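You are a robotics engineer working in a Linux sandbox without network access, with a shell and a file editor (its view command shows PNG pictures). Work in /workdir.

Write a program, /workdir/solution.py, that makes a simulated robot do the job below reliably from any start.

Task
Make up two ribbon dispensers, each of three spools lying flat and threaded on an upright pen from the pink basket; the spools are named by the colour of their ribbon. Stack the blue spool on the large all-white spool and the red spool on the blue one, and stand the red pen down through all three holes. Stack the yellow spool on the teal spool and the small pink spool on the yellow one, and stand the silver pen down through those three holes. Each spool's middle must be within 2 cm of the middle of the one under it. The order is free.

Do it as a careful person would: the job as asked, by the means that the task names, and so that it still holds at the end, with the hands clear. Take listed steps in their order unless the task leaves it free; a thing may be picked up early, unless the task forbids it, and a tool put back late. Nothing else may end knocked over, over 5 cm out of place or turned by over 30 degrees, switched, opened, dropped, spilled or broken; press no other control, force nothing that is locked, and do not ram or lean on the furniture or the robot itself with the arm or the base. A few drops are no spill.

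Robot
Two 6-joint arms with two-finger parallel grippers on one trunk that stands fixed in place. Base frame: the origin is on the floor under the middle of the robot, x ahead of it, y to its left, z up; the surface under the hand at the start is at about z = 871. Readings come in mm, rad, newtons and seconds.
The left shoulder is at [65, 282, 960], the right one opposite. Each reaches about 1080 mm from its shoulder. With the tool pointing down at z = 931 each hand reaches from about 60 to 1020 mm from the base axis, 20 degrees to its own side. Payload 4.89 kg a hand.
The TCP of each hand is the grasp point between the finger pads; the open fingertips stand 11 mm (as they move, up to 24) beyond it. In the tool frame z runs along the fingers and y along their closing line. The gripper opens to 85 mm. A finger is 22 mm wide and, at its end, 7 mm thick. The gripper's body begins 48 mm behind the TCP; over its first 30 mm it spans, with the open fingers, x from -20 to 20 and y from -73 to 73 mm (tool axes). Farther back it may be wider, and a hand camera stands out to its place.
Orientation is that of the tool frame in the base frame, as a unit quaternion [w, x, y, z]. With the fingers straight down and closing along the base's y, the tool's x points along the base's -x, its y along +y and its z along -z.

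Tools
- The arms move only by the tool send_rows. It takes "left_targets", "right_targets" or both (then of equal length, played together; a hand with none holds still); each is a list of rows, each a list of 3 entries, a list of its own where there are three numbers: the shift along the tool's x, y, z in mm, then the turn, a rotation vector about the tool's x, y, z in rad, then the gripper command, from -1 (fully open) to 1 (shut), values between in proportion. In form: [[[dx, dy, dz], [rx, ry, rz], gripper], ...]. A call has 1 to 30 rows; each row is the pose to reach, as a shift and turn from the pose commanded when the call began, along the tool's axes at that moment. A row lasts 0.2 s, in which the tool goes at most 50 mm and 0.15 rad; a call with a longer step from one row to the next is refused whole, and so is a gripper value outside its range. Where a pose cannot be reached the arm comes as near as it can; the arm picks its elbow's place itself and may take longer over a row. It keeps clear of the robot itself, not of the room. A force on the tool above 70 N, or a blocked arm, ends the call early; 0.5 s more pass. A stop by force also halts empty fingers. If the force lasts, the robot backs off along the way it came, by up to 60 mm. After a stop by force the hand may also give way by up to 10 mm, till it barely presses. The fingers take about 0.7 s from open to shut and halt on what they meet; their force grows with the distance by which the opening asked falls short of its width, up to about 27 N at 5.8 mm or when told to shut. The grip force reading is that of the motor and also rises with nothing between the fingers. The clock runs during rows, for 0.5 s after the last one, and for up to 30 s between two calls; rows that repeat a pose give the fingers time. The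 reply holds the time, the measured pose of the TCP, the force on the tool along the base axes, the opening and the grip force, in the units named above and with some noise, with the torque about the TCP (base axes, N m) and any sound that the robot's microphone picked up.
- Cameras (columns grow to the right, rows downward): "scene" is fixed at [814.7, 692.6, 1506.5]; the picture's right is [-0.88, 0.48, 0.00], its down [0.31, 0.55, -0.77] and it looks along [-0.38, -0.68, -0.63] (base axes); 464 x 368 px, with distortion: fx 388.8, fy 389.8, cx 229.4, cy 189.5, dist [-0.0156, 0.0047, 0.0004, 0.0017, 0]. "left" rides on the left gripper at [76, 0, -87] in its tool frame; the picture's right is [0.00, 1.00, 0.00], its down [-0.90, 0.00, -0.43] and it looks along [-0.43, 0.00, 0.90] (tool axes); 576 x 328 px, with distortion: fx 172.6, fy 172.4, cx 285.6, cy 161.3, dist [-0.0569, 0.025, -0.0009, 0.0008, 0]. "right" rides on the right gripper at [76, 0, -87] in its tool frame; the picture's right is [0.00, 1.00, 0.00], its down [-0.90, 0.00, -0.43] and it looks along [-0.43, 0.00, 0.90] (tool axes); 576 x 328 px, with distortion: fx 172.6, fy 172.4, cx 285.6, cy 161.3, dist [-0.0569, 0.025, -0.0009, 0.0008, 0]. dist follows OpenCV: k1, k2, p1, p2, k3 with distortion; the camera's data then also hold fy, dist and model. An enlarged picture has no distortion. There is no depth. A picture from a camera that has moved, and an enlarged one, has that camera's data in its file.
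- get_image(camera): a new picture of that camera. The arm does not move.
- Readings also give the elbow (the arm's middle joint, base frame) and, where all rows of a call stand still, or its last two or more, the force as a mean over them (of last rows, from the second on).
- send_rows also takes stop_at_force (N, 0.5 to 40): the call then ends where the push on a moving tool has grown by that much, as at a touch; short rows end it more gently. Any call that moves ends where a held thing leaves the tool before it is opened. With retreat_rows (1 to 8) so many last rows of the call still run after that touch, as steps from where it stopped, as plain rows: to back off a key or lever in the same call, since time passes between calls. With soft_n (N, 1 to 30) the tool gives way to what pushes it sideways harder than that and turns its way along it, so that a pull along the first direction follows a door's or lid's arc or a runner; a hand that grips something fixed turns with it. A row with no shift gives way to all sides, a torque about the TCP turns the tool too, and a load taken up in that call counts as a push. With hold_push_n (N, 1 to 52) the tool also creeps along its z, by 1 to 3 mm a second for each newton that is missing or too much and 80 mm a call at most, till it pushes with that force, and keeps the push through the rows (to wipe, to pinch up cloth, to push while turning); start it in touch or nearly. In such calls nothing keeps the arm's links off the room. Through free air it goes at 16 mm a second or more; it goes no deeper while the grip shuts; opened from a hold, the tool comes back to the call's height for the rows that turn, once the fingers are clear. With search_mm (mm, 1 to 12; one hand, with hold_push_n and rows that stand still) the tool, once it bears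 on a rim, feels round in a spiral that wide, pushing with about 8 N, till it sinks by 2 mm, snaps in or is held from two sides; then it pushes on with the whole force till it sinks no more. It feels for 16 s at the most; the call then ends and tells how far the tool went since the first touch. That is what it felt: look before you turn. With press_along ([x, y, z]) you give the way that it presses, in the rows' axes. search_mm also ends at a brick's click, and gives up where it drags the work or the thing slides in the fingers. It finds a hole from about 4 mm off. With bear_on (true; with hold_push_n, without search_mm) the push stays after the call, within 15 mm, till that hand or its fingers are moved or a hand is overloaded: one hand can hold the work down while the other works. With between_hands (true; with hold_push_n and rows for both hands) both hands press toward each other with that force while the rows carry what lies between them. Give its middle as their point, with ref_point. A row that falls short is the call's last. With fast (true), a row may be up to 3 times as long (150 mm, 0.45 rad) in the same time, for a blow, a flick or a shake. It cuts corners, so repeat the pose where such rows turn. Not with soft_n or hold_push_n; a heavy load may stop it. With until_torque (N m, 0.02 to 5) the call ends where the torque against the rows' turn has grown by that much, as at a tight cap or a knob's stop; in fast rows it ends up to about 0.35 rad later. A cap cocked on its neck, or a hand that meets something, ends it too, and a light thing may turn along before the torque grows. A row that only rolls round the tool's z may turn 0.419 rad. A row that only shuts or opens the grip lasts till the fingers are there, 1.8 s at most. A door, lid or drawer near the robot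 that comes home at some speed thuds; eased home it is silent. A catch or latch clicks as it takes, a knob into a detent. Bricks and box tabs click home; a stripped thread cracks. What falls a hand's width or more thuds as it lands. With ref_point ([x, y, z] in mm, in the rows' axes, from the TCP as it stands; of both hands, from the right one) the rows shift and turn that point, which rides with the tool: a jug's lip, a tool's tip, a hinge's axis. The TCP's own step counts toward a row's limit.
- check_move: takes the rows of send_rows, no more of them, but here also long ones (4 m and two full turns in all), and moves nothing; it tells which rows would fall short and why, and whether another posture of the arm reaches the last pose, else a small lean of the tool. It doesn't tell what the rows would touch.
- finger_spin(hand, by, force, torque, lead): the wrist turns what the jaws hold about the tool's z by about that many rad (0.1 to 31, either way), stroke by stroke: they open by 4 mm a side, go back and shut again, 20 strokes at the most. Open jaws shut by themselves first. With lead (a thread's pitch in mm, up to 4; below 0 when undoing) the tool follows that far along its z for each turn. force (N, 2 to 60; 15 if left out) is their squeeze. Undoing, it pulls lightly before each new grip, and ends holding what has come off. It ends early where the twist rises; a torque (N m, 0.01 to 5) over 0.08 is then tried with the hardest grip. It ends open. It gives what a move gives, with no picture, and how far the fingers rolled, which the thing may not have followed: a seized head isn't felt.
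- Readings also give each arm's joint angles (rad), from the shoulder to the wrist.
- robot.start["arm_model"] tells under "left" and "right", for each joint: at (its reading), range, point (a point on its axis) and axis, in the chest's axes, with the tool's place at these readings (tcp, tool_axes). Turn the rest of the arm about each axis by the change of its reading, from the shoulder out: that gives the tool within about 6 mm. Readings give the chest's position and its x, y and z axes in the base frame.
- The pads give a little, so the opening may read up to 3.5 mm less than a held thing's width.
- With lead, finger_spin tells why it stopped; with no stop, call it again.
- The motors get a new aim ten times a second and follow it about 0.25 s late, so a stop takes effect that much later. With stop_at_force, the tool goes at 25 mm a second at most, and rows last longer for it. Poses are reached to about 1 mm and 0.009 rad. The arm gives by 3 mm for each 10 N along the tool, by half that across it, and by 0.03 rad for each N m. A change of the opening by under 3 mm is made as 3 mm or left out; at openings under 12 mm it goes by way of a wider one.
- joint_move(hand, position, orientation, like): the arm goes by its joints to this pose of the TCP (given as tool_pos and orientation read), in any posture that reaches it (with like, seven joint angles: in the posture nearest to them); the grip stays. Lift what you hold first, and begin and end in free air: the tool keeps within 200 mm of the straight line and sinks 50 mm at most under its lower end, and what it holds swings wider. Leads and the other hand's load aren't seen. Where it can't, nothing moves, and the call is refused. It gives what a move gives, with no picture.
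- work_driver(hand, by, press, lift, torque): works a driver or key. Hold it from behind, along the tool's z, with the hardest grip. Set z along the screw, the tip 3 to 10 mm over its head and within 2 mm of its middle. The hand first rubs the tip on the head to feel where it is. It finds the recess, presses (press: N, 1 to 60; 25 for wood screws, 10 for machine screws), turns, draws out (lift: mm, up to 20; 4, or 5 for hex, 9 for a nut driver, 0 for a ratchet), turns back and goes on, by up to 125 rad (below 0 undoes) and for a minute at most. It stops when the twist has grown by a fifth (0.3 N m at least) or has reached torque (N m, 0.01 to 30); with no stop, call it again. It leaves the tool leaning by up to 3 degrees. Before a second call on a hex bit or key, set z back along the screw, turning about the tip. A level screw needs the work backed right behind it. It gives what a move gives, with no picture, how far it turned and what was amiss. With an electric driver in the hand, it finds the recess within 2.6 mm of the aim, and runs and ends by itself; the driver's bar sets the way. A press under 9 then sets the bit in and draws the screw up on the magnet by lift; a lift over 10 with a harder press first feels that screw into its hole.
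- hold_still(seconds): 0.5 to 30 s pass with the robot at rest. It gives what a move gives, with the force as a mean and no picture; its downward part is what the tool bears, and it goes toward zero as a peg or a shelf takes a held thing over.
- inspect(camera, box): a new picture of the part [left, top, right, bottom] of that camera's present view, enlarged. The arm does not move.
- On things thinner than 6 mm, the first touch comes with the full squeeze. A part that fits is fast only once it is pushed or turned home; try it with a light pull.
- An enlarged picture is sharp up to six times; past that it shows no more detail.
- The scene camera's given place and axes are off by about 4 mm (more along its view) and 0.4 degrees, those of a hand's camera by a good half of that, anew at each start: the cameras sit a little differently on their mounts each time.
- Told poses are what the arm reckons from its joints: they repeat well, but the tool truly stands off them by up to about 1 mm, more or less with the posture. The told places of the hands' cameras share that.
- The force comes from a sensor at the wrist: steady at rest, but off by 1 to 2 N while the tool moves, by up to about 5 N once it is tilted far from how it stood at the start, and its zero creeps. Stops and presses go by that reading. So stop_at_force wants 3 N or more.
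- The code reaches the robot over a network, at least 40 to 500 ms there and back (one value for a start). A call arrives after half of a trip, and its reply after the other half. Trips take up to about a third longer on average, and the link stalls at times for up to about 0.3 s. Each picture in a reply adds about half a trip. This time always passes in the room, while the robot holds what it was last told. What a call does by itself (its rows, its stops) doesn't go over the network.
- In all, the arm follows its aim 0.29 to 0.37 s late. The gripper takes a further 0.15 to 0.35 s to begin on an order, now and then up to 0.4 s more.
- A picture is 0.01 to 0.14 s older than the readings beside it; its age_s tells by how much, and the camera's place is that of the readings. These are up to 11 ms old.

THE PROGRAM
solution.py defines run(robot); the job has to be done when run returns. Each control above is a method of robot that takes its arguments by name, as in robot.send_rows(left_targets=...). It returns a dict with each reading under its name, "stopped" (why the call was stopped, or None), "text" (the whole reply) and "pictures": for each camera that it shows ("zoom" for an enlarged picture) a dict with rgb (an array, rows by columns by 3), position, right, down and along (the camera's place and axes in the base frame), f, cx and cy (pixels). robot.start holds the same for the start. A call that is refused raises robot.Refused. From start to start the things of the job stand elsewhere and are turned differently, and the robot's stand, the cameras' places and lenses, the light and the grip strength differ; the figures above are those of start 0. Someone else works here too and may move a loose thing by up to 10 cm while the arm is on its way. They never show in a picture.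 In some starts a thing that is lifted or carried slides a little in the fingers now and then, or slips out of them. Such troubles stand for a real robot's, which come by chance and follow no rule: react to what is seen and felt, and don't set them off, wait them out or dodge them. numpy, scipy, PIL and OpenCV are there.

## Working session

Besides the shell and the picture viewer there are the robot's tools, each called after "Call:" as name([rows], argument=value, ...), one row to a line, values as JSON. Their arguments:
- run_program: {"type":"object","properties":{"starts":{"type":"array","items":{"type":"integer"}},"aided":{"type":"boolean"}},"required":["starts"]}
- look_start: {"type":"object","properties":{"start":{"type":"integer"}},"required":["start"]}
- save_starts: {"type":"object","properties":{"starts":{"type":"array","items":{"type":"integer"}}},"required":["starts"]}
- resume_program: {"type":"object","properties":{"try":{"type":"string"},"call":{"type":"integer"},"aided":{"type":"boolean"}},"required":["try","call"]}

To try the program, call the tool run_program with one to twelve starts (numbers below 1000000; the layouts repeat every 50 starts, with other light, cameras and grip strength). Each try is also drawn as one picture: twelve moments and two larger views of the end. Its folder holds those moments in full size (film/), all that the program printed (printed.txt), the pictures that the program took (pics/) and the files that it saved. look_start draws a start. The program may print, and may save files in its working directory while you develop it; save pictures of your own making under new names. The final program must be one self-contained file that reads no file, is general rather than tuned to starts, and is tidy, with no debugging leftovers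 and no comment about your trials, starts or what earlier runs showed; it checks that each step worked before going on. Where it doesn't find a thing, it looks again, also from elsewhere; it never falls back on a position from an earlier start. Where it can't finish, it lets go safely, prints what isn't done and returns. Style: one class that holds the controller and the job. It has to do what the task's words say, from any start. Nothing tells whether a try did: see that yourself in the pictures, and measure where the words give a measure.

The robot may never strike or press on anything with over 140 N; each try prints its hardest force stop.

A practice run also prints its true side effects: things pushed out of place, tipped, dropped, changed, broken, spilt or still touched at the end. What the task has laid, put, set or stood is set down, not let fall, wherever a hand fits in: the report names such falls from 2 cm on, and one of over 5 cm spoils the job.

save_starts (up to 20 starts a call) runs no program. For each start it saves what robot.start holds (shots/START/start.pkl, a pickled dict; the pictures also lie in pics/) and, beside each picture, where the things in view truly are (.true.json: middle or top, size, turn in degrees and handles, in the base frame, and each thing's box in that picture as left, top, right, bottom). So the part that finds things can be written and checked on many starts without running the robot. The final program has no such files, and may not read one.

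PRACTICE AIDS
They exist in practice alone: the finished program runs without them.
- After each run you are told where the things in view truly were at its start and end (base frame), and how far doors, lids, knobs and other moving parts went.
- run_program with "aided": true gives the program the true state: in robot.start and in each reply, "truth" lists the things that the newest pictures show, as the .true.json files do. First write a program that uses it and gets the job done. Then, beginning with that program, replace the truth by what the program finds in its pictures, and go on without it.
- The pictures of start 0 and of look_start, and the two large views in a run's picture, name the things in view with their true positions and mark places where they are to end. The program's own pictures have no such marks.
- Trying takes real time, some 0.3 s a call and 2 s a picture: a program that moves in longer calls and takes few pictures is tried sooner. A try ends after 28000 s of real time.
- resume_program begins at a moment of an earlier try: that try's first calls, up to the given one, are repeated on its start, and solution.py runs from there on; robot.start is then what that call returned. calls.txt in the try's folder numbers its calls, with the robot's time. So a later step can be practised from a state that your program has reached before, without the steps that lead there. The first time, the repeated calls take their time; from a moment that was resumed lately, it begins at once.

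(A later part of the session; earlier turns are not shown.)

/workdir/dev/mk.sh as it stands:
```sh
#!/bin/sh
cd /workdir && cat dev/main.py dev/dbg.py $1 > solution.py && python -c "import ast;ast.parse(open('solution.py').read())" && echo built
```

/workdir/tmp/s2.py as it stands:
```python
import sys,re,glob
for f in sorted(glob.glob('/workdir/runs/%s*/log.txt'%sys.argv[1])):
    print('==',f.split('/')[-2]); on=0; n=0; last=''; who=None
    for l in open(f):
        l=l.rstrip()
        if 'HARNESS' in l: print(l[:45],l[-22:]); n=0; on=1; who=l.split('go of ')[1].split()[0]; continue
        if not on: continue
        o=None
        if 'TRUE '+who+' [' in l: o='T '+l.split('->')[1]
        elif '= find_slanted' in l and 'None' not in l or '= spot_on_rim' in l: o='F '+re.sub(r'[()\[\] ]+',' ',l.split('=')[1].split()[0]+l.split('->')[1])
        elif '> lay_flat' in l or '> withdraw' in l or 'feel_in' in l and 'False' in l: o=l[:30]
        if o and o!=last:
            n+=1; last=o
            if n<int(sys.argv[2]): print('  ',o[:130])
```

Call:
run_program(starts=[104,106,110,111,112,113,114,115], aided=true)

```text
start 104: the program ran to its end; ended at 385 s after 172 calls; force stops 0; side effects: table ribbon tipped; ribbon tipped; picture: runs/016_start104/film.png
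truly, at the start (base frame, mm): ribbon spool middle [740.0, 351.0, 881.0], turned 121.0 degrees; ribbon spool middle [630.0, 240.0, 896.0], turned -90.0 degrees; ribbon spool middle [513.0, 314.0, 878.0], turned -98.0 degrees; ribbon spool middle [608.0, 371.0, 881.0], turned 0.0 degrees; ribbon spool middle [785.0, 196.0, 893.0], turned 158.0 degrees; ribbon spool middle [516.0, 101.0, 883.0], turned -161.0 degrees; pen middle [681.0, -296.0, 952.0], turned -98.0 degrees; pen middle [682.0, -232.0, 947.0], turned -91.0 degrees; glue stick cap middle [572.0, -230.0, 967.0], turned -90.0 degrees; glue stick middle [572.0, -230.0, 915.0], turned -90.0 degrees; lipstick case middle [578.0, -143.0, 882.0], turned -96.0 degrees; wristwatch middle [548.0, -89.0, 877.0], turned -82.0 degrees; button jar lid middle [788.0, -235.0, 1050.0], turned -90.0 degrees; clasp box middle [687.0, -30.0, 928.0], turned -75.0 degrees; pink pen basket middle [645.0, -240.0, 900.0], turned -92.0 degrees; pin box middle [685.0, -28.0, 908.0], turned -40.0 degrees
truly, at the end (base frame, mm): ribbon spool middle [630.0, 241.0, 931.0], turned 120.0 degrees; ribbon spool middle [630.0, 240.0, 896.0], turned -90.0 degrees; ribbon spool middle [630.0, 241.0, 948.0], turned 74.0 degrees; ribbon spool middle [786.0, 197.0, 926.0], turned -5.0 degrees; ribbon spool middle [785.0, 196.0, 893.0], turned 158.0 degrees; ribbon spool middle [784.0, 197.0, 948.0], turned -52.0 degrees; pen middle [681.0, -296.0, 952.0], turned -98.0 degrees; pen middle [682.0, -232.0, 947.0], turned -91.0 degrees; bag of foam balls middle [600.0, -463.0, 1162.0], turned -90.0 degrees; pattern packet middle [610.0, -442.0, 1111.0], turned -76.0 degrees; magazine middle [591.0, -467.0, 1105.0], turned -88.0 degrees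; magazine middle [591.0, -469.0, 1099.0], turned -94.0 degrees; magazine middle [591.0, -477.0, 1091.0], turned -94.0 degrees; book middle [587.0, -477.0, 1069.0], turned -90.0 degrees; magazine middle [596.0, -457.0, 1048.0], turned -94.0 degrees; glue stick cap middle [572.0, -230.0, 967.0], turned -90.0 degrees
#30 65.9 l [790.6, 239.8, 992.2] F [-0.6, 0.3, -0.1] w 0.0 rows 6  HARNESS let go of yellow at 43 
#85 162.0 l [777.9, 156.5, 1018.6] F [-0.5, 0.6, -0.5] w 0.0 rows 6  HARNESS let go of pink at 40 
#144 337.9 l [635.7, 280.7, 1007.8] F [-0.3, -0.2, 0.3] w 0.0 rows 7  HARNESS let go of red at 39 
end calls 172 pics 52 sim 384 standing ['silver pen', 'red pen'] {'transfer': 7, 'locate': 7, 'lean_over': 0, 'sight_pen': 0, 'pick_up_pen': 0, 'lay_pen': 0, 'lay_flat': 1}

start 106: the program ran to its end; ended at 416 s after 200 calls; force stops 0; side effects: ribbon tipped; picture: runs/016_start106/film.png
truly, at the start (base frame, mm): ribbon spool middle [864.0, 360.0, 881.0], turned -30.0 degrees; ribbon spool middle [730.0, 240.0, 896.0], turned -90.0 degrees; ribbon spool middle [616.0, 359.0, 878.0], turned -51.0 degrees; ribbon spool middle [741.0, 339.0, 881.0], turned -16.0 degrees; ribbon spool middle [870.0, 210.0, 893.0], turned -90.0 degrees; ribbon spool middle [625.0, 190.0, 883.0], turned -103.0 degrees; pen middle [781.0, -296.0, 952.0], turned -98.0 degrees; pen middle [782.0, -232.0, 947.0], turned -91.0 degrees; glue stick cap middle [672.0, -230.0, 967.0], turned -90.0 degrees; glue stick middle [672.0, -230.0, 915.0], turned -90.0 degrees; lipstick case middle [678.0, -143.0, 882.0], turned -96.0 degrees; pattern packet middle [710.0, -442.0, 1111.0], turned -76.0 degrees; wristwatch middle [648.0, -89.0, 877.0], turned -82.0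 degrees; bag of foam balls middle [700.0, -463.0, 1162.0], turned -90.0 degrees; magazine middle [691.0, -467.0, 1105.0], turned -88.0 degrees; magazine middle [691.0, -469.0, 1099.0], turned -94.0 degrees
truly, at the end (base frame, mm): ribbon spool middle [731.0, 239.0, 931.0], turned -29.0 degrees; ribbon spool middle [730.0, 240.0, 896.0], turned -90.0 degrees; ribbon spool middle [732.0, 239.0, 948.0], turned -37.0 degrees; ribbon spool middle [870.0, 210.0, 926.0], turned 142.0 degrees; ribbon spool middle [870.0, 210.0, 893.0], turned -90.0 degrees; ribbon spool middle [871.0, 211.0, 948.0], turned -1.0 degrees; pen middle [781.0, -296.0, 952.0], turned -98.0 degrees; pen middle [782.0, -232.0, 947.0], turned -91.0 degrees; bag of foam balls middle [700.0, -463.0, 1162.0], turned -90.0 degrees; magazine middle [691.0, -467.0, 1105.0], turned -88.0 degrees; pattern packet middle [710.0, -442.0, 1111.0], turned -76.0 degrees; magazine middle [691.0, -469.0, 1099.0], turned -94.0 degrees; magazine middle [691.0, -477.0, 1091.0], turned -94.0 degrees; book middle [687.0, -477.0, 1069.0], turned -90.0 degrees; glue stick cap middle [672.0, -230.0, 967.0], turned -90.0 degrees; magazine middle [696.0, -457.0, 1048.0], turned -94.0 degrees
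#35 73.7 l [841.4, 244.3, 996.0] F [-0.4, 0.2, -0.6] w 0.0 rows 6  HARNESS let go of yellow at 44 
#74 129.3 l [782.5, 275.9, 988.8] F [0.0, 0.2, -0.8] w 0.0 rows 7  HARNESS let go of blue at 64 
#113 199.5 l [862.1, 166.4, 1022.5] F [-0.3, -0.1, -0.6] w 0.0 rows 6  HARNESS let go of pink at 44 
#172 358.1 l [742.8, 308.1, 1006.8] F [0.0, -0.3, 0.0] w 0.0 rows 7  HARNESS let go of red at 69 
end calls 200 pics 63 sim 416 standing ['silver pen', 'red pen'] {'transfer': 8, 'locate': 10, 'lean_over': 0, 'sight_pen': 0, 'pick_up_pen': 0, 'lay_pen': 0, 'lay_flat': 1}

start 110: the program ran to its end; ended at 393 s after 175 calls; force stops 0; side effects: table ribbon tipped; table ribbon tipped; picture: runs/016_start110/film.png
truly, at the start (base frame, mm): ribbon spool middle [860.0, 290.0, 881.0], turned -90.0 degrees; ribbon spool middle [754.0, 200.0, 896.0], turned -136.0 degrees; ribbon spool middle [630.0, 304.0, 878.0], turned -157.0 degrees; ribbon spool middle [741.0, 319.0, 881.0], turned -74.0 degrees; ribbon spool middle [889.0, 151.0, 893.0], turned -180.0 degrees; ribbon spool middle [628.0, 91.0, 883.0], turned 142.0 degrees; pen middle [781.0, -346.0, 952.0], turned -98.0 degrees; pen middle [782.0, -282.0, 947.0], turned -91.0 degrees; glue stick cap middle [672.0, -280.0, 967.0], turned -90.0 degrees; wristwatch middle [648.0, -139.0, 877.0], turned -82.0 degrees; glue stick middle [672.0, -280.0, 915.0], turned -90.0 degrees; lipstick case middle [678.0, -193.0, 882.0], turned -96.0 degrees; wired bead ring middle [676.0, -35.0, 877.0], turned -90.0 degrees; clasp box middle [787.0, -80.0, 928.0], turned -75.0 degrees; key middle [711.0, 2.0, 876.0], turned -70.0 degrees; pin box middle [785.0, -78.0, 908.0], turned -40.0 degrees
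truly, at the end (base frame, mm): ribbon spool middle [754.0, 201.0, 931.0], turned -125.0 degrees; ribbon spool middle [754.0, 200.0, 896.0], turned -136.0 degrees; ribbon spool middle [753.0, 201.0, 948.0], turned 112.0 degrees; ribbon spool middle [888.0, 153.0, 926.0], turned -74.0 degrees; ribbon spool middle [889.0, 151.0, 893.0], turned 180.0 degrees; ribbon spool middle [886.0, 152.0, 948.0], turned -133.0 degrees; pen middle [781.0, -346.0, 952.0], turned -98.0 degrees; pen middle [782.0, -282.0, 947.0], turned -91.0 degrees; glue stick cap middle [672.0, -280.0, 967.0], turned -90.0 degrees; bag of foam balls middle [700.0, -513.0, 1162.0], turned -90.0 degrees; pattern packet middle [710.0, -492.0, 1111.0], turned -76.0 degrees; magazine middle [691.0, -517.0, 1105.0], turned -88.0 degrees; magazine middle [691.0, -519.0, 1099.0], turned -94.0 degrees; magazine middle [691.0, -527.0, 1091.0], turned -94.0 degrees; book middle [687.0, -527.0, 1069.0], turned -90.0 degrees; magazine middle [696.0, -507.0, 1048.0], turned -94.0 degrees
#46 94.8 l [782.4, 222.3, 990.0] F [-1.1, 0.1, -0.2] w 0.0 rows 7  HARNESS let go of blue at 35 
#104 264.0 l [862.5, 101.2, 1019.8] F [1.3, 0.0, -1.1] w 0.0 rows 6  HARNESS let go of pink at 54 
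#147 346.9 l [760.7, 240.1, 1007.6] F [-0.1, 0.5, 0.4] w 0.0 rows 7  HARNESS let go of red at 39 
end calls 175 pics 54 sim 393 standing ['silver pen', 'red pen'] {'transfer': 7, 'locate': 7, 'lean_over': 0, 'sight_pen': 0, 'pick_up_pen': 0, 'lay_pen': 0, 'lay_flat': 1}

start 111: the program ran to its end; ended at 463 s after 191 calls; force stops 0; side effects: none; picture: runs/016_start111/film.png
truly, at the start (base frame, mm): ribbon spool middle [810.0, 290.0, 881.0], turned -90.0 degrees; ribbon spool middle [667.0, 204.0, 896.0], turned -86.0 degrees; ribbon spool middle [570.0, 280.0, 878.0], turned -90.0 degrees; ribbon spool middle [705.0, 330.0, 881.0], turned 168.0 degrees; ribbon spool middle [820.0, 160.0, 893.0], turned -90.0 degrees; ribbon spool middle [587.0, 67.0, 883.0], turned 132.0 degrees; pen middle [731.0, -346.0, 952.0], turned -98.0 degrees; pen middle [732.0, -282.0, 947.0], turned -91.0 degrees; glue stick cap middle [622.0, -280.0, 967.0], turned -90.0 degrees; glue stick middle [622.0, -280.0, 915.0], turned -90.0 degrees; lipstick case middle [628.0, -193.0, 882.0], turned -96.0 degrees; pattern packet middle [660.0, -492.0, 1111.0], turned -76.0 degrees; wristwatch middle [598.0, -139.0, 877.0], turned -82.0 degrees; bag of foam balls middle [650.0, -513.0, 1162.0], turned -90.0 degrees; magazine middle [641.0, -517.0, 1105.0], turned -88.0 degrees; magazine middle [641.0, -519.0, 1099.0], turned -94.0 degrees
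truly, at the end (base frame, mm): ribbon spool middle [668.0, 204.0, 931.0], turned -125.0 degrees; ribbon spool middle [667.0, 204.0, 896.0], turned -86.0 degrees; ribbon spool middle [668.0, 203.0, 948.0], turned -85.0 degrees; ribbon spool middle [820.0, 159.0, 926.0], turned 172.0 degrees; ribbon spool middle [820.0, 159.0, 893.0], turned -89.0 degrees; ribbon spool middle [821.0, 159.0, 948.0], turned -115.0 degrees; pen middle [731.0, -346.0, 952.0], turned -98.0 degrees; pen middle [732.0, -282.0, 947.0], turned -91.0 degrees; glue stick cap middle [622.0, -280.0, 967.0], turned -90.0 degrees; bag of foam balls middle [650.0, -513.0, 1162.0], turned -90.0 degrees; pattern packet middle [660.0, -492.0, 1111.0], turned -76.0 degrees; magazine middle [641.0, -517.0, 1105.0], turned -88.0 degrees; magazine middle [641.0, -519.0, 1099.0], turned -94.0 degrees; magazine middle [641.0, -527.0, 1091.0], turned -94.0 degrees; book middle [637.0, -527.0, 1069.0], turned -90.0 degrees; magazine middle [645.0, -507.0, 1048.0], turned -94.0 degrees
#30 60.8 l [830.0, 217.7, 991.3] F [-0.5, -0.3, -0.2] w 0.0 rows 6  HARNESS let go of yellow at 57 
#69 131.7 l [703.7, 221.1, 988.9] F [-0.5, -0.2, -0.4] w 0.0 rows 7  HARNESS let go of blue at 41 
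#127 292.3 l [812.8, 117.1, 1016.7] F [-0.5, -0.4, -0.5] w 0.0 rows 6  HARNESS let go of pink at 43 
end calls 191 pics 57 sim 463 standing ['silver pen', 'red pen'] {'transfer': 7, 'locate': 8, 'lean_over': 0, 'sight_pen': 0, 'pick_up_pen': 0, 'lay_pen': 0, 'lay_flat': 2}

start 112: the program ran to its end; ended at 291 s after 152 calls; force stops 0; side effects: table ribbon tipped; table ribbon tipped; table ribbon tipped; picture: runs/016_start112/film.png
truly, at the start (base frame, mm): ribbon spool middle [806.0, 282.0, 881.0], turned -33.0 degrees; ribbon spool middle [680.0, 190.0, 896.0], turned -90.0 degrees; ribbon spool middle [570.0, 280.0, 878.0], turned -90.0 degrees; ribbon spool middle [665.0, 290.0, 881.0], turned -178.0 degrees; ribbon spool middle [840.0, 146.0, 893.0], turned 142.0 degrees; ribbon spool middle [600.0, 155.0, 883.0], turned 120.0 degrees; pen middle [731.0, -346.0, 952.0], turned -98.0 degrees; pen middle [732.0, -282.0, 947.0], turned -91.0 degrees; glue stick cap middle [622.0, -280.0, 967.0], turned -90.0 degrees; wristwatch middle [598.0, -139.0, 877.0], turned -82.0 degrees; glue stick middle [622.0, -280.0, 915.0], turned -90.0 degrees; lipstick case middle [628.0, -193.0, 882.0], turned -96.0 degrees; wired bead ring middle [626.0, -35.0, 877.0], turned -90.0 degrees; key middle [679.0, 52.0, 876.0], turned -50.0 degrees; wired bead ring middle [719.0, 101.0, 877.0], turned -70.0 degrees; clasp box middle [737.0, -80.0, 928.0], turned -75.0 degrees
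truly, at the end (base frame, mm): ribbon spool middle [680.0, 190.0, 931.0], turned -93.0 degrees; ribbon spool middle [680.0, 190.0, 896.0], turned -90.0 degrees; ribbon spool middle [680.0, 191.0, 948.0], turned 57.0 degrees; ribbon spool middle [839.0, 146.0, 926.0], turned -178.0 degrees; ribbon spool middle [840.0, 146.0, 893.0], turned 142.0 degrees; ribbon spool middle [838.0, 145.0, 948.0], turned -121.0 degrees; pen middle [731.0, -346.0, 952.0], turned -98.0 degrees; pen middle [732.0, -282.0, 947.0], turned -91.0 degrees; glue stick cap middle [622.0, -280.0, 967.0], turned -90.0 degrees; bag of foam balls middle [650.0, -513.0, 1162.0], turned -90.0 degrees; pattern packet middle [660.0, -492.0, 1111.0], turned -76.0 degrees; magazine middle [641.0, -517.0, 1105.0], turned -88.0 degrees; magazine middle [641.0, -519.0, 1099.0], turned -94.0 degrees; magazine middle [641.0, -527.0, 1091.0], turned -94.0 degrees; book middle [637.0, -527.0, 1069.0], turned -90.0 degrees; magazine middle [646.0, -507.0, 1048.0], turned -94.0 degrees
#46 99.7 l [716.5, 215.5, 990.0] F [0.1, -0.2, -0.3] w 0.0 rows 7  HARNESS let go of blue at 44 
#85 169.8 l [831.3, 108.0, 1024.1] F [0.1, 0.3, 0.0] w 0.0 rows 6  HARNESS let go of pink at 38 
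#124 240.8 l [688.7, 244.6, 1007.9] F [0.1, 0.3, -0.3] w 0.0 rows 7  HARNESS let go of red at 55 
end calls 152 pics 47 sim 291 standing ['silver pen', 'red pen'] {'transfer': 7, 'locate': 6, 'lean_over': 0, 'sight_pen': 0, 'pick_up_pen': 0, 'lay_pen': 0, 'lay_flat': 0}

start 113: the program ran to its end; ended at 313 s after 161 calls; force stops 0; side effects: none; picture: runs/016_start113/film.png
truly, at the start (base frame, mm): ribbon spool middle [817.0, 284.0, 881.0], turned 83.0 degrees; ribbon spool middle [674.0, 218.0, 896.0], turned 5.0 degrees; ribbon spool middle [595.0, 325.0, 878.0], turned -7.0 degrees; ribbon spool middle [718.0, 320.0, 881.0], turned -165.0 degrees; ribbon spool middle [820.0, 160.0, 893.0], turned -90.0 degrees; ribbon spool middle [548.0, 121.0, 883.0], turned -159.0 degrees; pen middle [731.0, -346.0, 952.0], turned -98.0 degrees; pen middle [732.0, -282.0, 947.0], turned -91.0 degrees; glue stick cap middle [622.0, -280.0, 967.0], turned -90.0 degrees; glue stick middle [622.0, -280.0, 915.0], turned -90.0 degrees; pattern packet middle [660.0, -492.0, 1111.0], turned -76.0 degrees; bag of foam balls middle [650.0, -513.0, 1162.0], turned -90.0 degrees; magazine middle [641.0, -517.0, 1105.0], turned -88.0 degrees; lipstick case middle [628.0, -193.0, 882.0], turned -96.0 degrees; magazine middle [641.0, -519.0, 1099.0], turned -94.0 degrees; magazine middle [645.0, -507.0, 1048.0], turned -94.0 degrees
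truly, at the end (base frame, mm): ribbon spool middle [674.0, 217.0, 931.0], turned 107.0 degrees; ribbon spool middle [674.0, 217.0, 896.0], turned 5.0 degrees; ribbon spool middle [674.0, 218.0, 948.0], turned -8.0 degrees; ribbon spool middle [820.0, 160.0, 926.0], turned -162.0 degrees; ribbon spool middle [820.0, 160.0, 893.0], turned -90.0 degrees; ribbon spool middle [819.0, 160.0, 948.0], turned -67.0 degrees; pen middle [731.0, -346.0, 952.0], turned -98.0 degrees; pen middle [732.0, -282.0, 947.0], turned -91.0 degrees; glue stick cap middle [622.0, -280.0, 967.0], turned -90.0 degrees; bag of foam balls middle [650.0, -513.0, 1162.0], turned -90.0 degrees; pattern packet middle [660.0, -492.0, 1111.0], turned -76.0 degrees; magazine middle [641.0, -517.0, 1105.0], turned -88.0 degrees; magazine middle [641.0, -519.0, 1099.0], turned -94.0 degrees; magazine middle [641.0, -527.0, 1091.0], turned -94.0 degrees; book middle [637.0, -527.0, 1069.0], turned -90.0 degrees; magazine middle [645.0, -507.0, 1048.0], turned -94.0 degrees
#30 63.7 l [800.4, 215.0, 991.9] F [0.6, 0.5, 0.0] w 0.0 rows 6  HARNESS let go of yellow at 57 
#77 141.5 l [716.0, 247.3, 988.9] F [0.2, 0.0, 0.1] w 0.0 rows 7  HARNESS let go of blue at 50 
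#120 243.7 l [816.1, 138.6, 1018.2] F [0.2, -0.5, 0.2] w 0.0 rows 6  HARNESS let go of pink at 21 
end calls 161 pics 51 sim 313 standing ['silver pen', 'red pen'] {'transfer': 8, 'locate': 6, 'lean_over': 0, 'sight_pen': 0, 'pick_up_pen': 0, 'lay_pen': 0, 'lay_flat': 0}

start 114: the program ran to its end; ended at 360 s after 168 calls; force stops 0; side effects: table ribbon tipped; picture: runs/016_start114/film.png
truly, at the start (base frame, mm): ribbon spool middle [848.0, 321.0, 881.0], turned -83.0 degrees; ribbon spool middle [730.0, 190.0, 896.0], turned -90.0 degrees; ribbon spool middle [660.0, 302.0, 878.0], turned 71.0 degrees; ribbon spool middle [756.0, 276.0, 881.0], turned -179.0 degrees; ribbon spool middle [870.0, 160.0, 893.0], turned -90.0 degrees; ribbon spool middle [652.0, 140.0, 883.0], turned 177.0 degrees; pen middle [781.0, -346.0, 952.0], turned -98.0 degrees; pen middle [782.0, -282.0, 947.0], turned -91.0 degrees; glue stick cap middle [672.0, -280.0, 967.0], turned -90.0 degrees; glue stick middle [672.0, -280.0, 915.0], turned -90.0 degrees; wristwatch middle [648.0, -139.0, 877.0], turned -82.0 degrees; lipstick case middle [678.0, -193.0, 882.0], turned -96.0 degrees; pattern packet middle [710.0, -492.0, 1111.0], turned -76.0 degrees; bag of foam balls middle [700.0, -513.0, 1162.0], turned -90.0 degrees; magazine middle [691.0, -517.0, 1105.0], turned -88.0 degrees; magazine middle [691.0, -519.0, 1099.0], turned -94.0 degrees
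truly, at the end (base frame, mm): ribbon spool middle [731.0, 190.0, 931.0], turned -82.0 degrees; ribbon spool middle [730.0, 190.0, 896.0], turned -90.0 degrees; ribbon spool middle [731.0, 191.0, 948.0], turned -76.0 degrees; ribbon spool middle [871.0, 160.0, 926.0], turned -6.0 degrees; ribbon spool middle [870.0, 160.0, 893.0], turned -90.0 degrees; ribbon spool middle [870.0, 160.0, 948.0], turned 98.0 degrees; pen middle [781.0, -346.0, 952.0], turned -98.0 degrees; pen middle [782.0, -282.0, 947.0], turned -91.0 degrees; glue stick cap middle [672.0, -280.0, 967.0], turned -90.0 degrees; bag of foam balls middle [700.0, -513.0, 1162.0], turned -90.0 degrees; pattern packet middle [710.0, -492.0, 1111.0], turned -76.0 degrees; magazine middle [691.0, -517.0, 1105.0], turned -88.0 degrees; magazine middle [691.0, -519.0, 1099.0], turned -94.0 degrees; magazine middle [691.0, -527.0, 1091.0], turned -94.0 degrees; book middle [687.0, -527.0, 1069.0], turned -90.0 degrees; magazine middle [695.0, -507.0, 1048.0], turned -94.0 degrees
#30 65.7 l [839.0, 198.6, 996.0] F [0.3, -0.4, 0.2] w 0.0 rows 6  HARNESS let go of yellow at 49 
#104 252.0 l [871.7, 181.5, 1022.4] F [0.4, -0.1, -0.4] w 0.0 rows 6  HARNESS let go of pink at 22 
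#140 312.7 l [740.8, 241.6, 1007.8] F [0.1, -0.4, 0.0] w 0.0 rows 7  HARNESS let go of red at 52 
end calls 168 pics 50 sim 360 standing ['silver pen', 'red pen'] {'transfer': 7, 'locate': 6, 'lean_over': 0, 'sight_pen': 0, 'pick_up_pen': 0, 'lay_pen': 0, 'lay_flat': 1}

start 115: the program ran to its end; ended at 430 s after 203 calls; force stops 0; side effects: table ribbon tipped; picture: runs/016_start115/film.png
truly, at the start (base frame, mm): ribbon spool middle [820.0, 322.0, 881.0], turned 92.0 degrees; ribbon spool middle [711.0, 194.0, 896.0], turned 99.0 degrees; ribbon spool middle [594.0, 301.0, 878.0], turned -21.0 degrees; ribbon spool middle [703.0, 331.0, 881.0], turned -162.0 degrees; ribbon spool middle [841.0, 140.0, 893.0], turned 91.0 degrees; ribbon spool middle [543.0, 112.0, 883.0], turned 146.0 degrees; pen middle [731.0, -346.0, 952.0], turned -98.0 degrees; pen middle [732.0, -282.0, 947.0], turned -91.0 degrees; glue stick cap middle [622.0, -280.0, 967.0], turned -90.0 degrees; key middle [679.0, 52.0, 876.0], turned -50.0 degrees; glue stick middle [622.0, -280.0, 915.0], turned -90.0 degrees; wired bead ring middle [719.0, 101.0, 877.0], turned -70.0 degrees; key middle [661.0, 2.0, 876.0], turned -70.0 degrees; wristwatch middle [598.0, -139.0, 877.0], turned -82.0 degrees; lipstick case middle [628.0, -193.0, 882.0], turned -96.0 degrees; pattern packet middle [660.0, -492.0, 1111.0], turned -76.0 degrees
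truly, at the end (base frame, mm): ribbon spool middle [711.0, 192.0, 931.0], turned 109.0 degrees; ribbon spool middle [711.0, 193.0, 896.0], turned 98.0 degrees; ribbon spool middle [711.0, 193.0, 948.0], turned -18.0 degrees; ribbon spool middle [842.0, 140.0, 926.0], turned 95.0 degrees; ribbon spool middle [841.0, 140.0, 893.0], turned 91.0 degrees; ribbon spool middle [842.0, 140.0, 948.0], turned -156.0 degrees; pen middle [731.0, -346.0, 952.0], turned -98.0 degrees; pen middle [732.0, -282.0, 947.0], turned -91.0 degrees; glue stick cap middle [622.0, -280.0, 967.0], turned -90.0 degrees; bag of foam balls middle [650.0, -513.0, 1162.0], turned -90.0 degrees; pattern packet middle [660.0, -492.0, 1111.0], turned -76.0 degrees; magazine middle [641.0, -517.0, 1105.0], turned -88.0 degrees; magazine middle [641.0, -519.0, 1099.0], turned -94.0 degrees; magazine middle [641.0, -527.0, 1091.0], turned -94.0 degrees; book middle [637.0, -527.0, 1069.0], turned -90.0 degrees; magazine middle [646.0, -507.0, 1048.0], turned -94.0 degrees
#30 61.8 l [845.7, 173.2, 991.4] F [0.4, -0.4, -0.3] w 0.0 rows 6  HARNESS let go of yellow at 33 
#97 235.1 l [750.7, 234.3, 989.1] F [-0.1, -0.6, -0.4] w 0.0 rows 7  HARNESS let go of blue at 57 
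#136 309.6 l [832.6, 88.5, 1018.0] F [0.6, -0.7, 0.1] w 0.0 rows 6  HARNESS let go of pink at 53 
#175 369.9 l [720.7, 255.0, 1007.5] F [0.5, -0.2, 0.0] w 0.0 rows 7  HARNESS let go of red at 62 
end calls 203 pics 64 sim 430 standing ['silver pen', 'red pen'] {'transfer': 9, 'locate': 10, 'lean_over': 0, 'sight_pen': 0, 'pick_up_pen': 0, 'lay_pen': 0, 'lay_flat': 1}
```

```bash
cd /workdir && dev/py tmp/s2.py 016 7 | cut -c1-110
```

```text
== 016_start104
#30 65.9 l [790.6, 239.8, 992.2] F [-0.6, 0.3 let go of yellow at 43
   T  [788.0, 285.0, 882.0] tilt 179 yaw -5.0
   T  [851.0, 234.0, 939.0] tilt 179 yaw -5.0
   T  [786.0, 197.0, 926.0] tilt 180 yaw -5.0
#85 162.0 l [777.9, 156.5, 1018.6] F [-0.5, 0 S let go of pink at 40
   T  [771.0, 142.0, 894.0] tilt 90 yaw 175.0
   F spot_on_rim 767.37, 130. , 895. , -0.07, -1. , 0. 
   >> lay_flat pink
   T  [502.0, 101.0, 883.0] tilt 0 yaw -53.0
   T  [774.0, 129.0, 961.0] tilt 0 yaw -52.0
   T  [784.0, 197.0, 948.0] tilt 0 yaw -52.0
#144 337.9 l [635.7, 280.7, 1007.8] F [-0.3,  SS let go of red at 39
   T  [649.0, 337.0, 878.0] tilt 180 yaw 72.0
   T  [639.0, 328.0, 959.0] tilt 180 yaw 74.0
   T  [630.0, 241.0, 948.0] tilt 180 yaw 74.0
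   > withdraw
== 016_start106
#35 73.7 l [841.4, 244.3, 996.0] F [-0.4, 0.2 let go of yellow at 44
   T  [793.0, 267.0, 881.0] tilt 180 yaw 141.0
   T  [870.0, 286.0, 943.0] tilt 180 yaw 142.0
   T  [870.0, 210.0, 926.0] tilt 180 yaw 142.0
#74 129.3 l [782.5, 275.9, 988.8] F [0.0, 0.2 S let go of blue at 64
   T  [786.0, 278.0, 906.0] tilt 42 yaw -36.0
   F find_slanted 791.12, 281.79, 913.97 , 0.55, 0.38, 0.75 
   T  [781.0, 311.0, 943.0] tilt 0 yaw -28.0
   T  [731.0, 240.0, 931.0] tilt 0 yaw -28.0
#113 199.5 l [862.1, 166.4, 1022.5] F [-0.3,  S let go of pink at 44
   T  [864.0, 153.0, 894.0] tilt 90 yaw 176.0
   F spot_on_rim 858.37, 141.15, 895. , -0.14, -0.99, 0. 
   >> lay_flat pink
   T  [844.0, 361.0, 883.0] tilt 0 yaw 0.0
   T  [882.0, 278.0, 960.0] tilt 0 yaw 0.0
   T  [871.0, 211.0, 948.0] tilt 0 yaw -1.0
#172 358.1 l [742.8, 308.1, 1006.8] F [0.0, - SS let go of red at 69
   T  [745.0, 309.0, 908.0] tilt 56 yaw -36.0
   F find_slanted 745.82, 314.23, 911.76 , 0.19, 0.8 , 0.56 
   T  [725.0, 328.0, 959.0] tilt 3 yaw -38.0
   T  [732.0, 239.0, 948.0] tilt 0 yaw -37.0
   > withdraw
== 016_start110
#46 94.8 l [782.4, 222.3, 990.0] F [-1.1, 0.1 S let go of blue at 35
   T  [800.0, 235.0, 911.0] tilt 90 yaw -53.0
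   F spot_on_rim 802.15, 241.84, 913. , 0.79, 0.62, -0. 
   >> lay_flat blue
   T  [848.0, 285.0, 881.0] tilt 0 yaw -126.0
   T  [827.0, 250.0, 943.0] tilt 0 yaw -125.0
   T  [754.0, 201.0, 931.0] tilt 0 yaw -125.0
#104 264.0 l [862.5, 101.2, 1019.8] F [1.3, 0 S let go of pink at 54
   T  [882.0, 34.0, 886.0] tilt 174 yaw -133.0
   T  [910.0, 88.0, 961.0] tilt 180 yaw -133.0
   T  [886.0, 152.0, 948.0] tilt 180 yaw -133.0
#147 346.9 l [760.7, 240.1, 1007.6] F [-0.1,  SS let go of red at 39
   T  [783.0, 290.0, 878.0] tilt 180 yaw 113.0
   T  [762.0, 288.0, 959.0] tilt 180 yaw 112.0
   T  [753.0, 201.0, 948.0] tilt 180 yaw 112.0
   > withdraw
== 016_start111
#30 60.8 l [830.0, 217.7, 991.3] F [-0.5, -0. let go of yellow at 57
   T  [830.0, 222.0, 899.0] tilt 46 yaw 171.0
   F find_slanted 831.17, 230.1 , 906.71 , 0.11, 0.71, 0.69 
   T  [891.0, 185.0, 937.0] tilt 0 yaw 171.0
   T  [820.0, 159.0, 926.0] tilt 0 yaw 172.0
#69 131.7 l [703.7, 221.1, 988.9] F [-0.5, -0 S let go of blue at 41
   T  [723.0, 233.0, 911.0] tilt 90 yaw -50.0
   F spot_on_rim 724.42, 241.79, 913. , 0.74, 0.67, -0. 
   >> lay_flat blue
   T  [695.0, 326.0, 881.0] tilt 0 yaw -125.0
   T  [705.0, 284.0, 942.0] tilt 0 yaw -125.0
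   T  [668.0, 204.0, 931.0] tilt 0 yaw -125.0
#127 292.3 l [812.8, 117.1, 1016.7] F [-0.5,  S let go of pink at 43
   T  [811.0, 107.0, 894.0] tilt 90 yaw 172.0
   F spot_on_rim 806.77, 96.85, 895. , -0.07, -1. , 0. 
   >> lay_flat pink
   T  [566.0, 70.0, 883.0] tilt 0 yaw -114.0
   T  [808.0, 91.0, 960.0] tilt 0 yaw -114.0
   T  [821.0, 159.0, 948.0] tilt 0 yaw -115.0
== 016_start112
#46 99.7 l [716.5, 215.5, 990.0] F [0.1, -0.2 S let go of blue at 44
   T  [788.0, 249.0, 881.0] tilt 180 yaw -94.0
   T  [752.0, 239.0, 943.0] tilt 180 yaw -93.0
   T  [680.0, 190.0, 931.0] tilt 180 yaw -93.0
#85 169.8 l [831.3, 108.0, 1024.1] F [0.1, 0. S let go of pink at 38
   T  [833.0, 59.0, 883.0] tilt 180 yaw -122.0
   T  [821.0, 79.0, 958.0] tilt 180 yaw -121.0
   T  [838.0, 145.0, 948.0] tilt 180 yaw -121.0
#124 240.8 l [688.7, 244.6, 1007.9] F [0.1, 0 SS let go of red at 55
   T  [704.0, 305.0, 878.0] tilt 180 yaw 57.0
   T  [703.0, 275.0, 959.0] tilt 180 yaw 57.0
   T  [680.0, 191.0, 948.0] tilt 180 yaw 57.0
   > withdraw
== 016_start113
#30 63.7 l [800.4, 215.0, 991.9] F [0.6, 0.5, let go of yellow at 57
   T  [789.0, 218.0, 881.0] tilt 0 yaw -162.0
   T  [745.0, 160.0, 943.0] tilt 0 yaw -162.0
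   T  [820.0, 160.0, 926.0] tilt 0 yaw -162.0
#77 141.5 l [716.0, 247.3, 988.9] F [0.2, 0.0 S let go of blue at 50
   T  [720.0, 253.0, 909.0] tilt 55 yaw 99.0
   F find_slanted 727.35, 257.34, 914.46 , 0.7 , 0.43, 0.57 
   T  [757.0, 248.0, 943.0] tilt 3 yaw 107.0
   T  [674.0, 217.0, 931.0] tilt 0 yaw 107.0
#120 243.7 l [816.1, 138.6, 1018.2] F [0.2, - S let go of pink at 21
   T  [816.0, 139.0, 948.0] tilt 0 yaw -157.0
   T  [751.0, 171.0, 965.0] tilt 1 yaw -67.0
   T  [819.0, 160.0, 948.0] tilt 0 yaw -67.0
   > withdraw
== 016_start114
#30 65.7 l [839.0, 198.6, 996.0] F [0.3, -0.4 let go of yellow at 49
   T  [825.0, 217.0, 900.0] tilt 90 yaw -142.0
   F find_slanted 818.7 , 224.79, 900.88 , -0.61, 0.79, -0. 
   >> lay_flat yellow
   T  [750.0, 287.0, 881.0] tilt 0 yaw -6.0
   T  [821.0, 219.0, 943.0] tilt 0 yaw -6.0
   T  [871.0, 160.0, 926.0] tilt 0 yaw -6.0
#104 252.0 l [871.7, 181.5, 1022.4] F [0.4, - S let go of pink at 22
   T  [871.0, 182.0, 948.0] tilt 0 yaw 179.0
   T  [801.0, 160.0, 965.0] tilt 1 yaw 99.0
   T  [870.0, 160.0, 948.0] tilt 0 yaw 98.0
#140 312.7 l [740.8, 241.6, 1007.8] F [0.1, - SS let go of red at 52
   T  [741.0, 300.0, 878.0] tilt 180 yaw -74.0
   T  [798.0, 246.0, 959.0] tilt 180 yaw -75.0
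   T  [731.0, 191.0, 948.0] tilt 180 yaw -76.0
   > withdraw
== 016_start115
#30 61.8 l [845.7, 173.2, 991.4] F [0.4, -0.4 let go of yellow at 33
   T  [852.0, 187.0, 901.0] tilt 87 yaw 167.0
   F spot_on_rim 849.27, 199.56, 902. , 0.21, 0.98, -0. 
   >> lay_flat yellow
   T  [692.0, 339.0, 881.0] tilt 0 yaw 92.0
   T  [854.0, 215.0, 937.0] tilt 0 yaw 95.0
   T  [842.0, 140.0, 926.0] tilt 0 yaw 95.0
#97 235.1 l [750.7, 234.3, 989.1] F [-0.1, -0 S let go of blue at 57
   T  [756.0, 236.0, 907.0] tilt 48 yaw 110.0
   F find_slanted 760.95, 241.68, 914.4 , 0.52, 0.53, 0.67 
   T  [786.0, 238.0, 942.0] tilt 1 yaw 109.0
   T  [711.0, 193.0, 931.0] tilt 0 yaw 109.0
#136 309.6 l [832.6, 88.5, 1018.0] F [0.6, -0 S let go of pink at 53
   T  [828.0, 23.0, 886.0] tilt 179 yaw -156.0
   T  [828.0, 74.0, 963.0] tilt 179 yaw -156.0
   T  [842.0, 140.0, 948.0] tilt 180 yaw -156.0
#175 369.9 l [720.7, 255.0, 1007.5] F [0.5, - SS let go of red at 62
   T  [720.0, 258.0, 911.0] tilt 61 yaw -9.0
   F find_slanted 719.77, 263.89, 914.13 , -0.04, 0.87, 0.48 
   T  [689.0, 279.0, 960.0] tilt 1 yaw -18.0
   T  [711.0, 193.0, 948.0] tilt 0 yaw -18.0
   > withdraw
```

```bash
cd /workdir && cp dev/main.py dev/main_v4.py && sh dev/mk.sh
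```

```text
built
```

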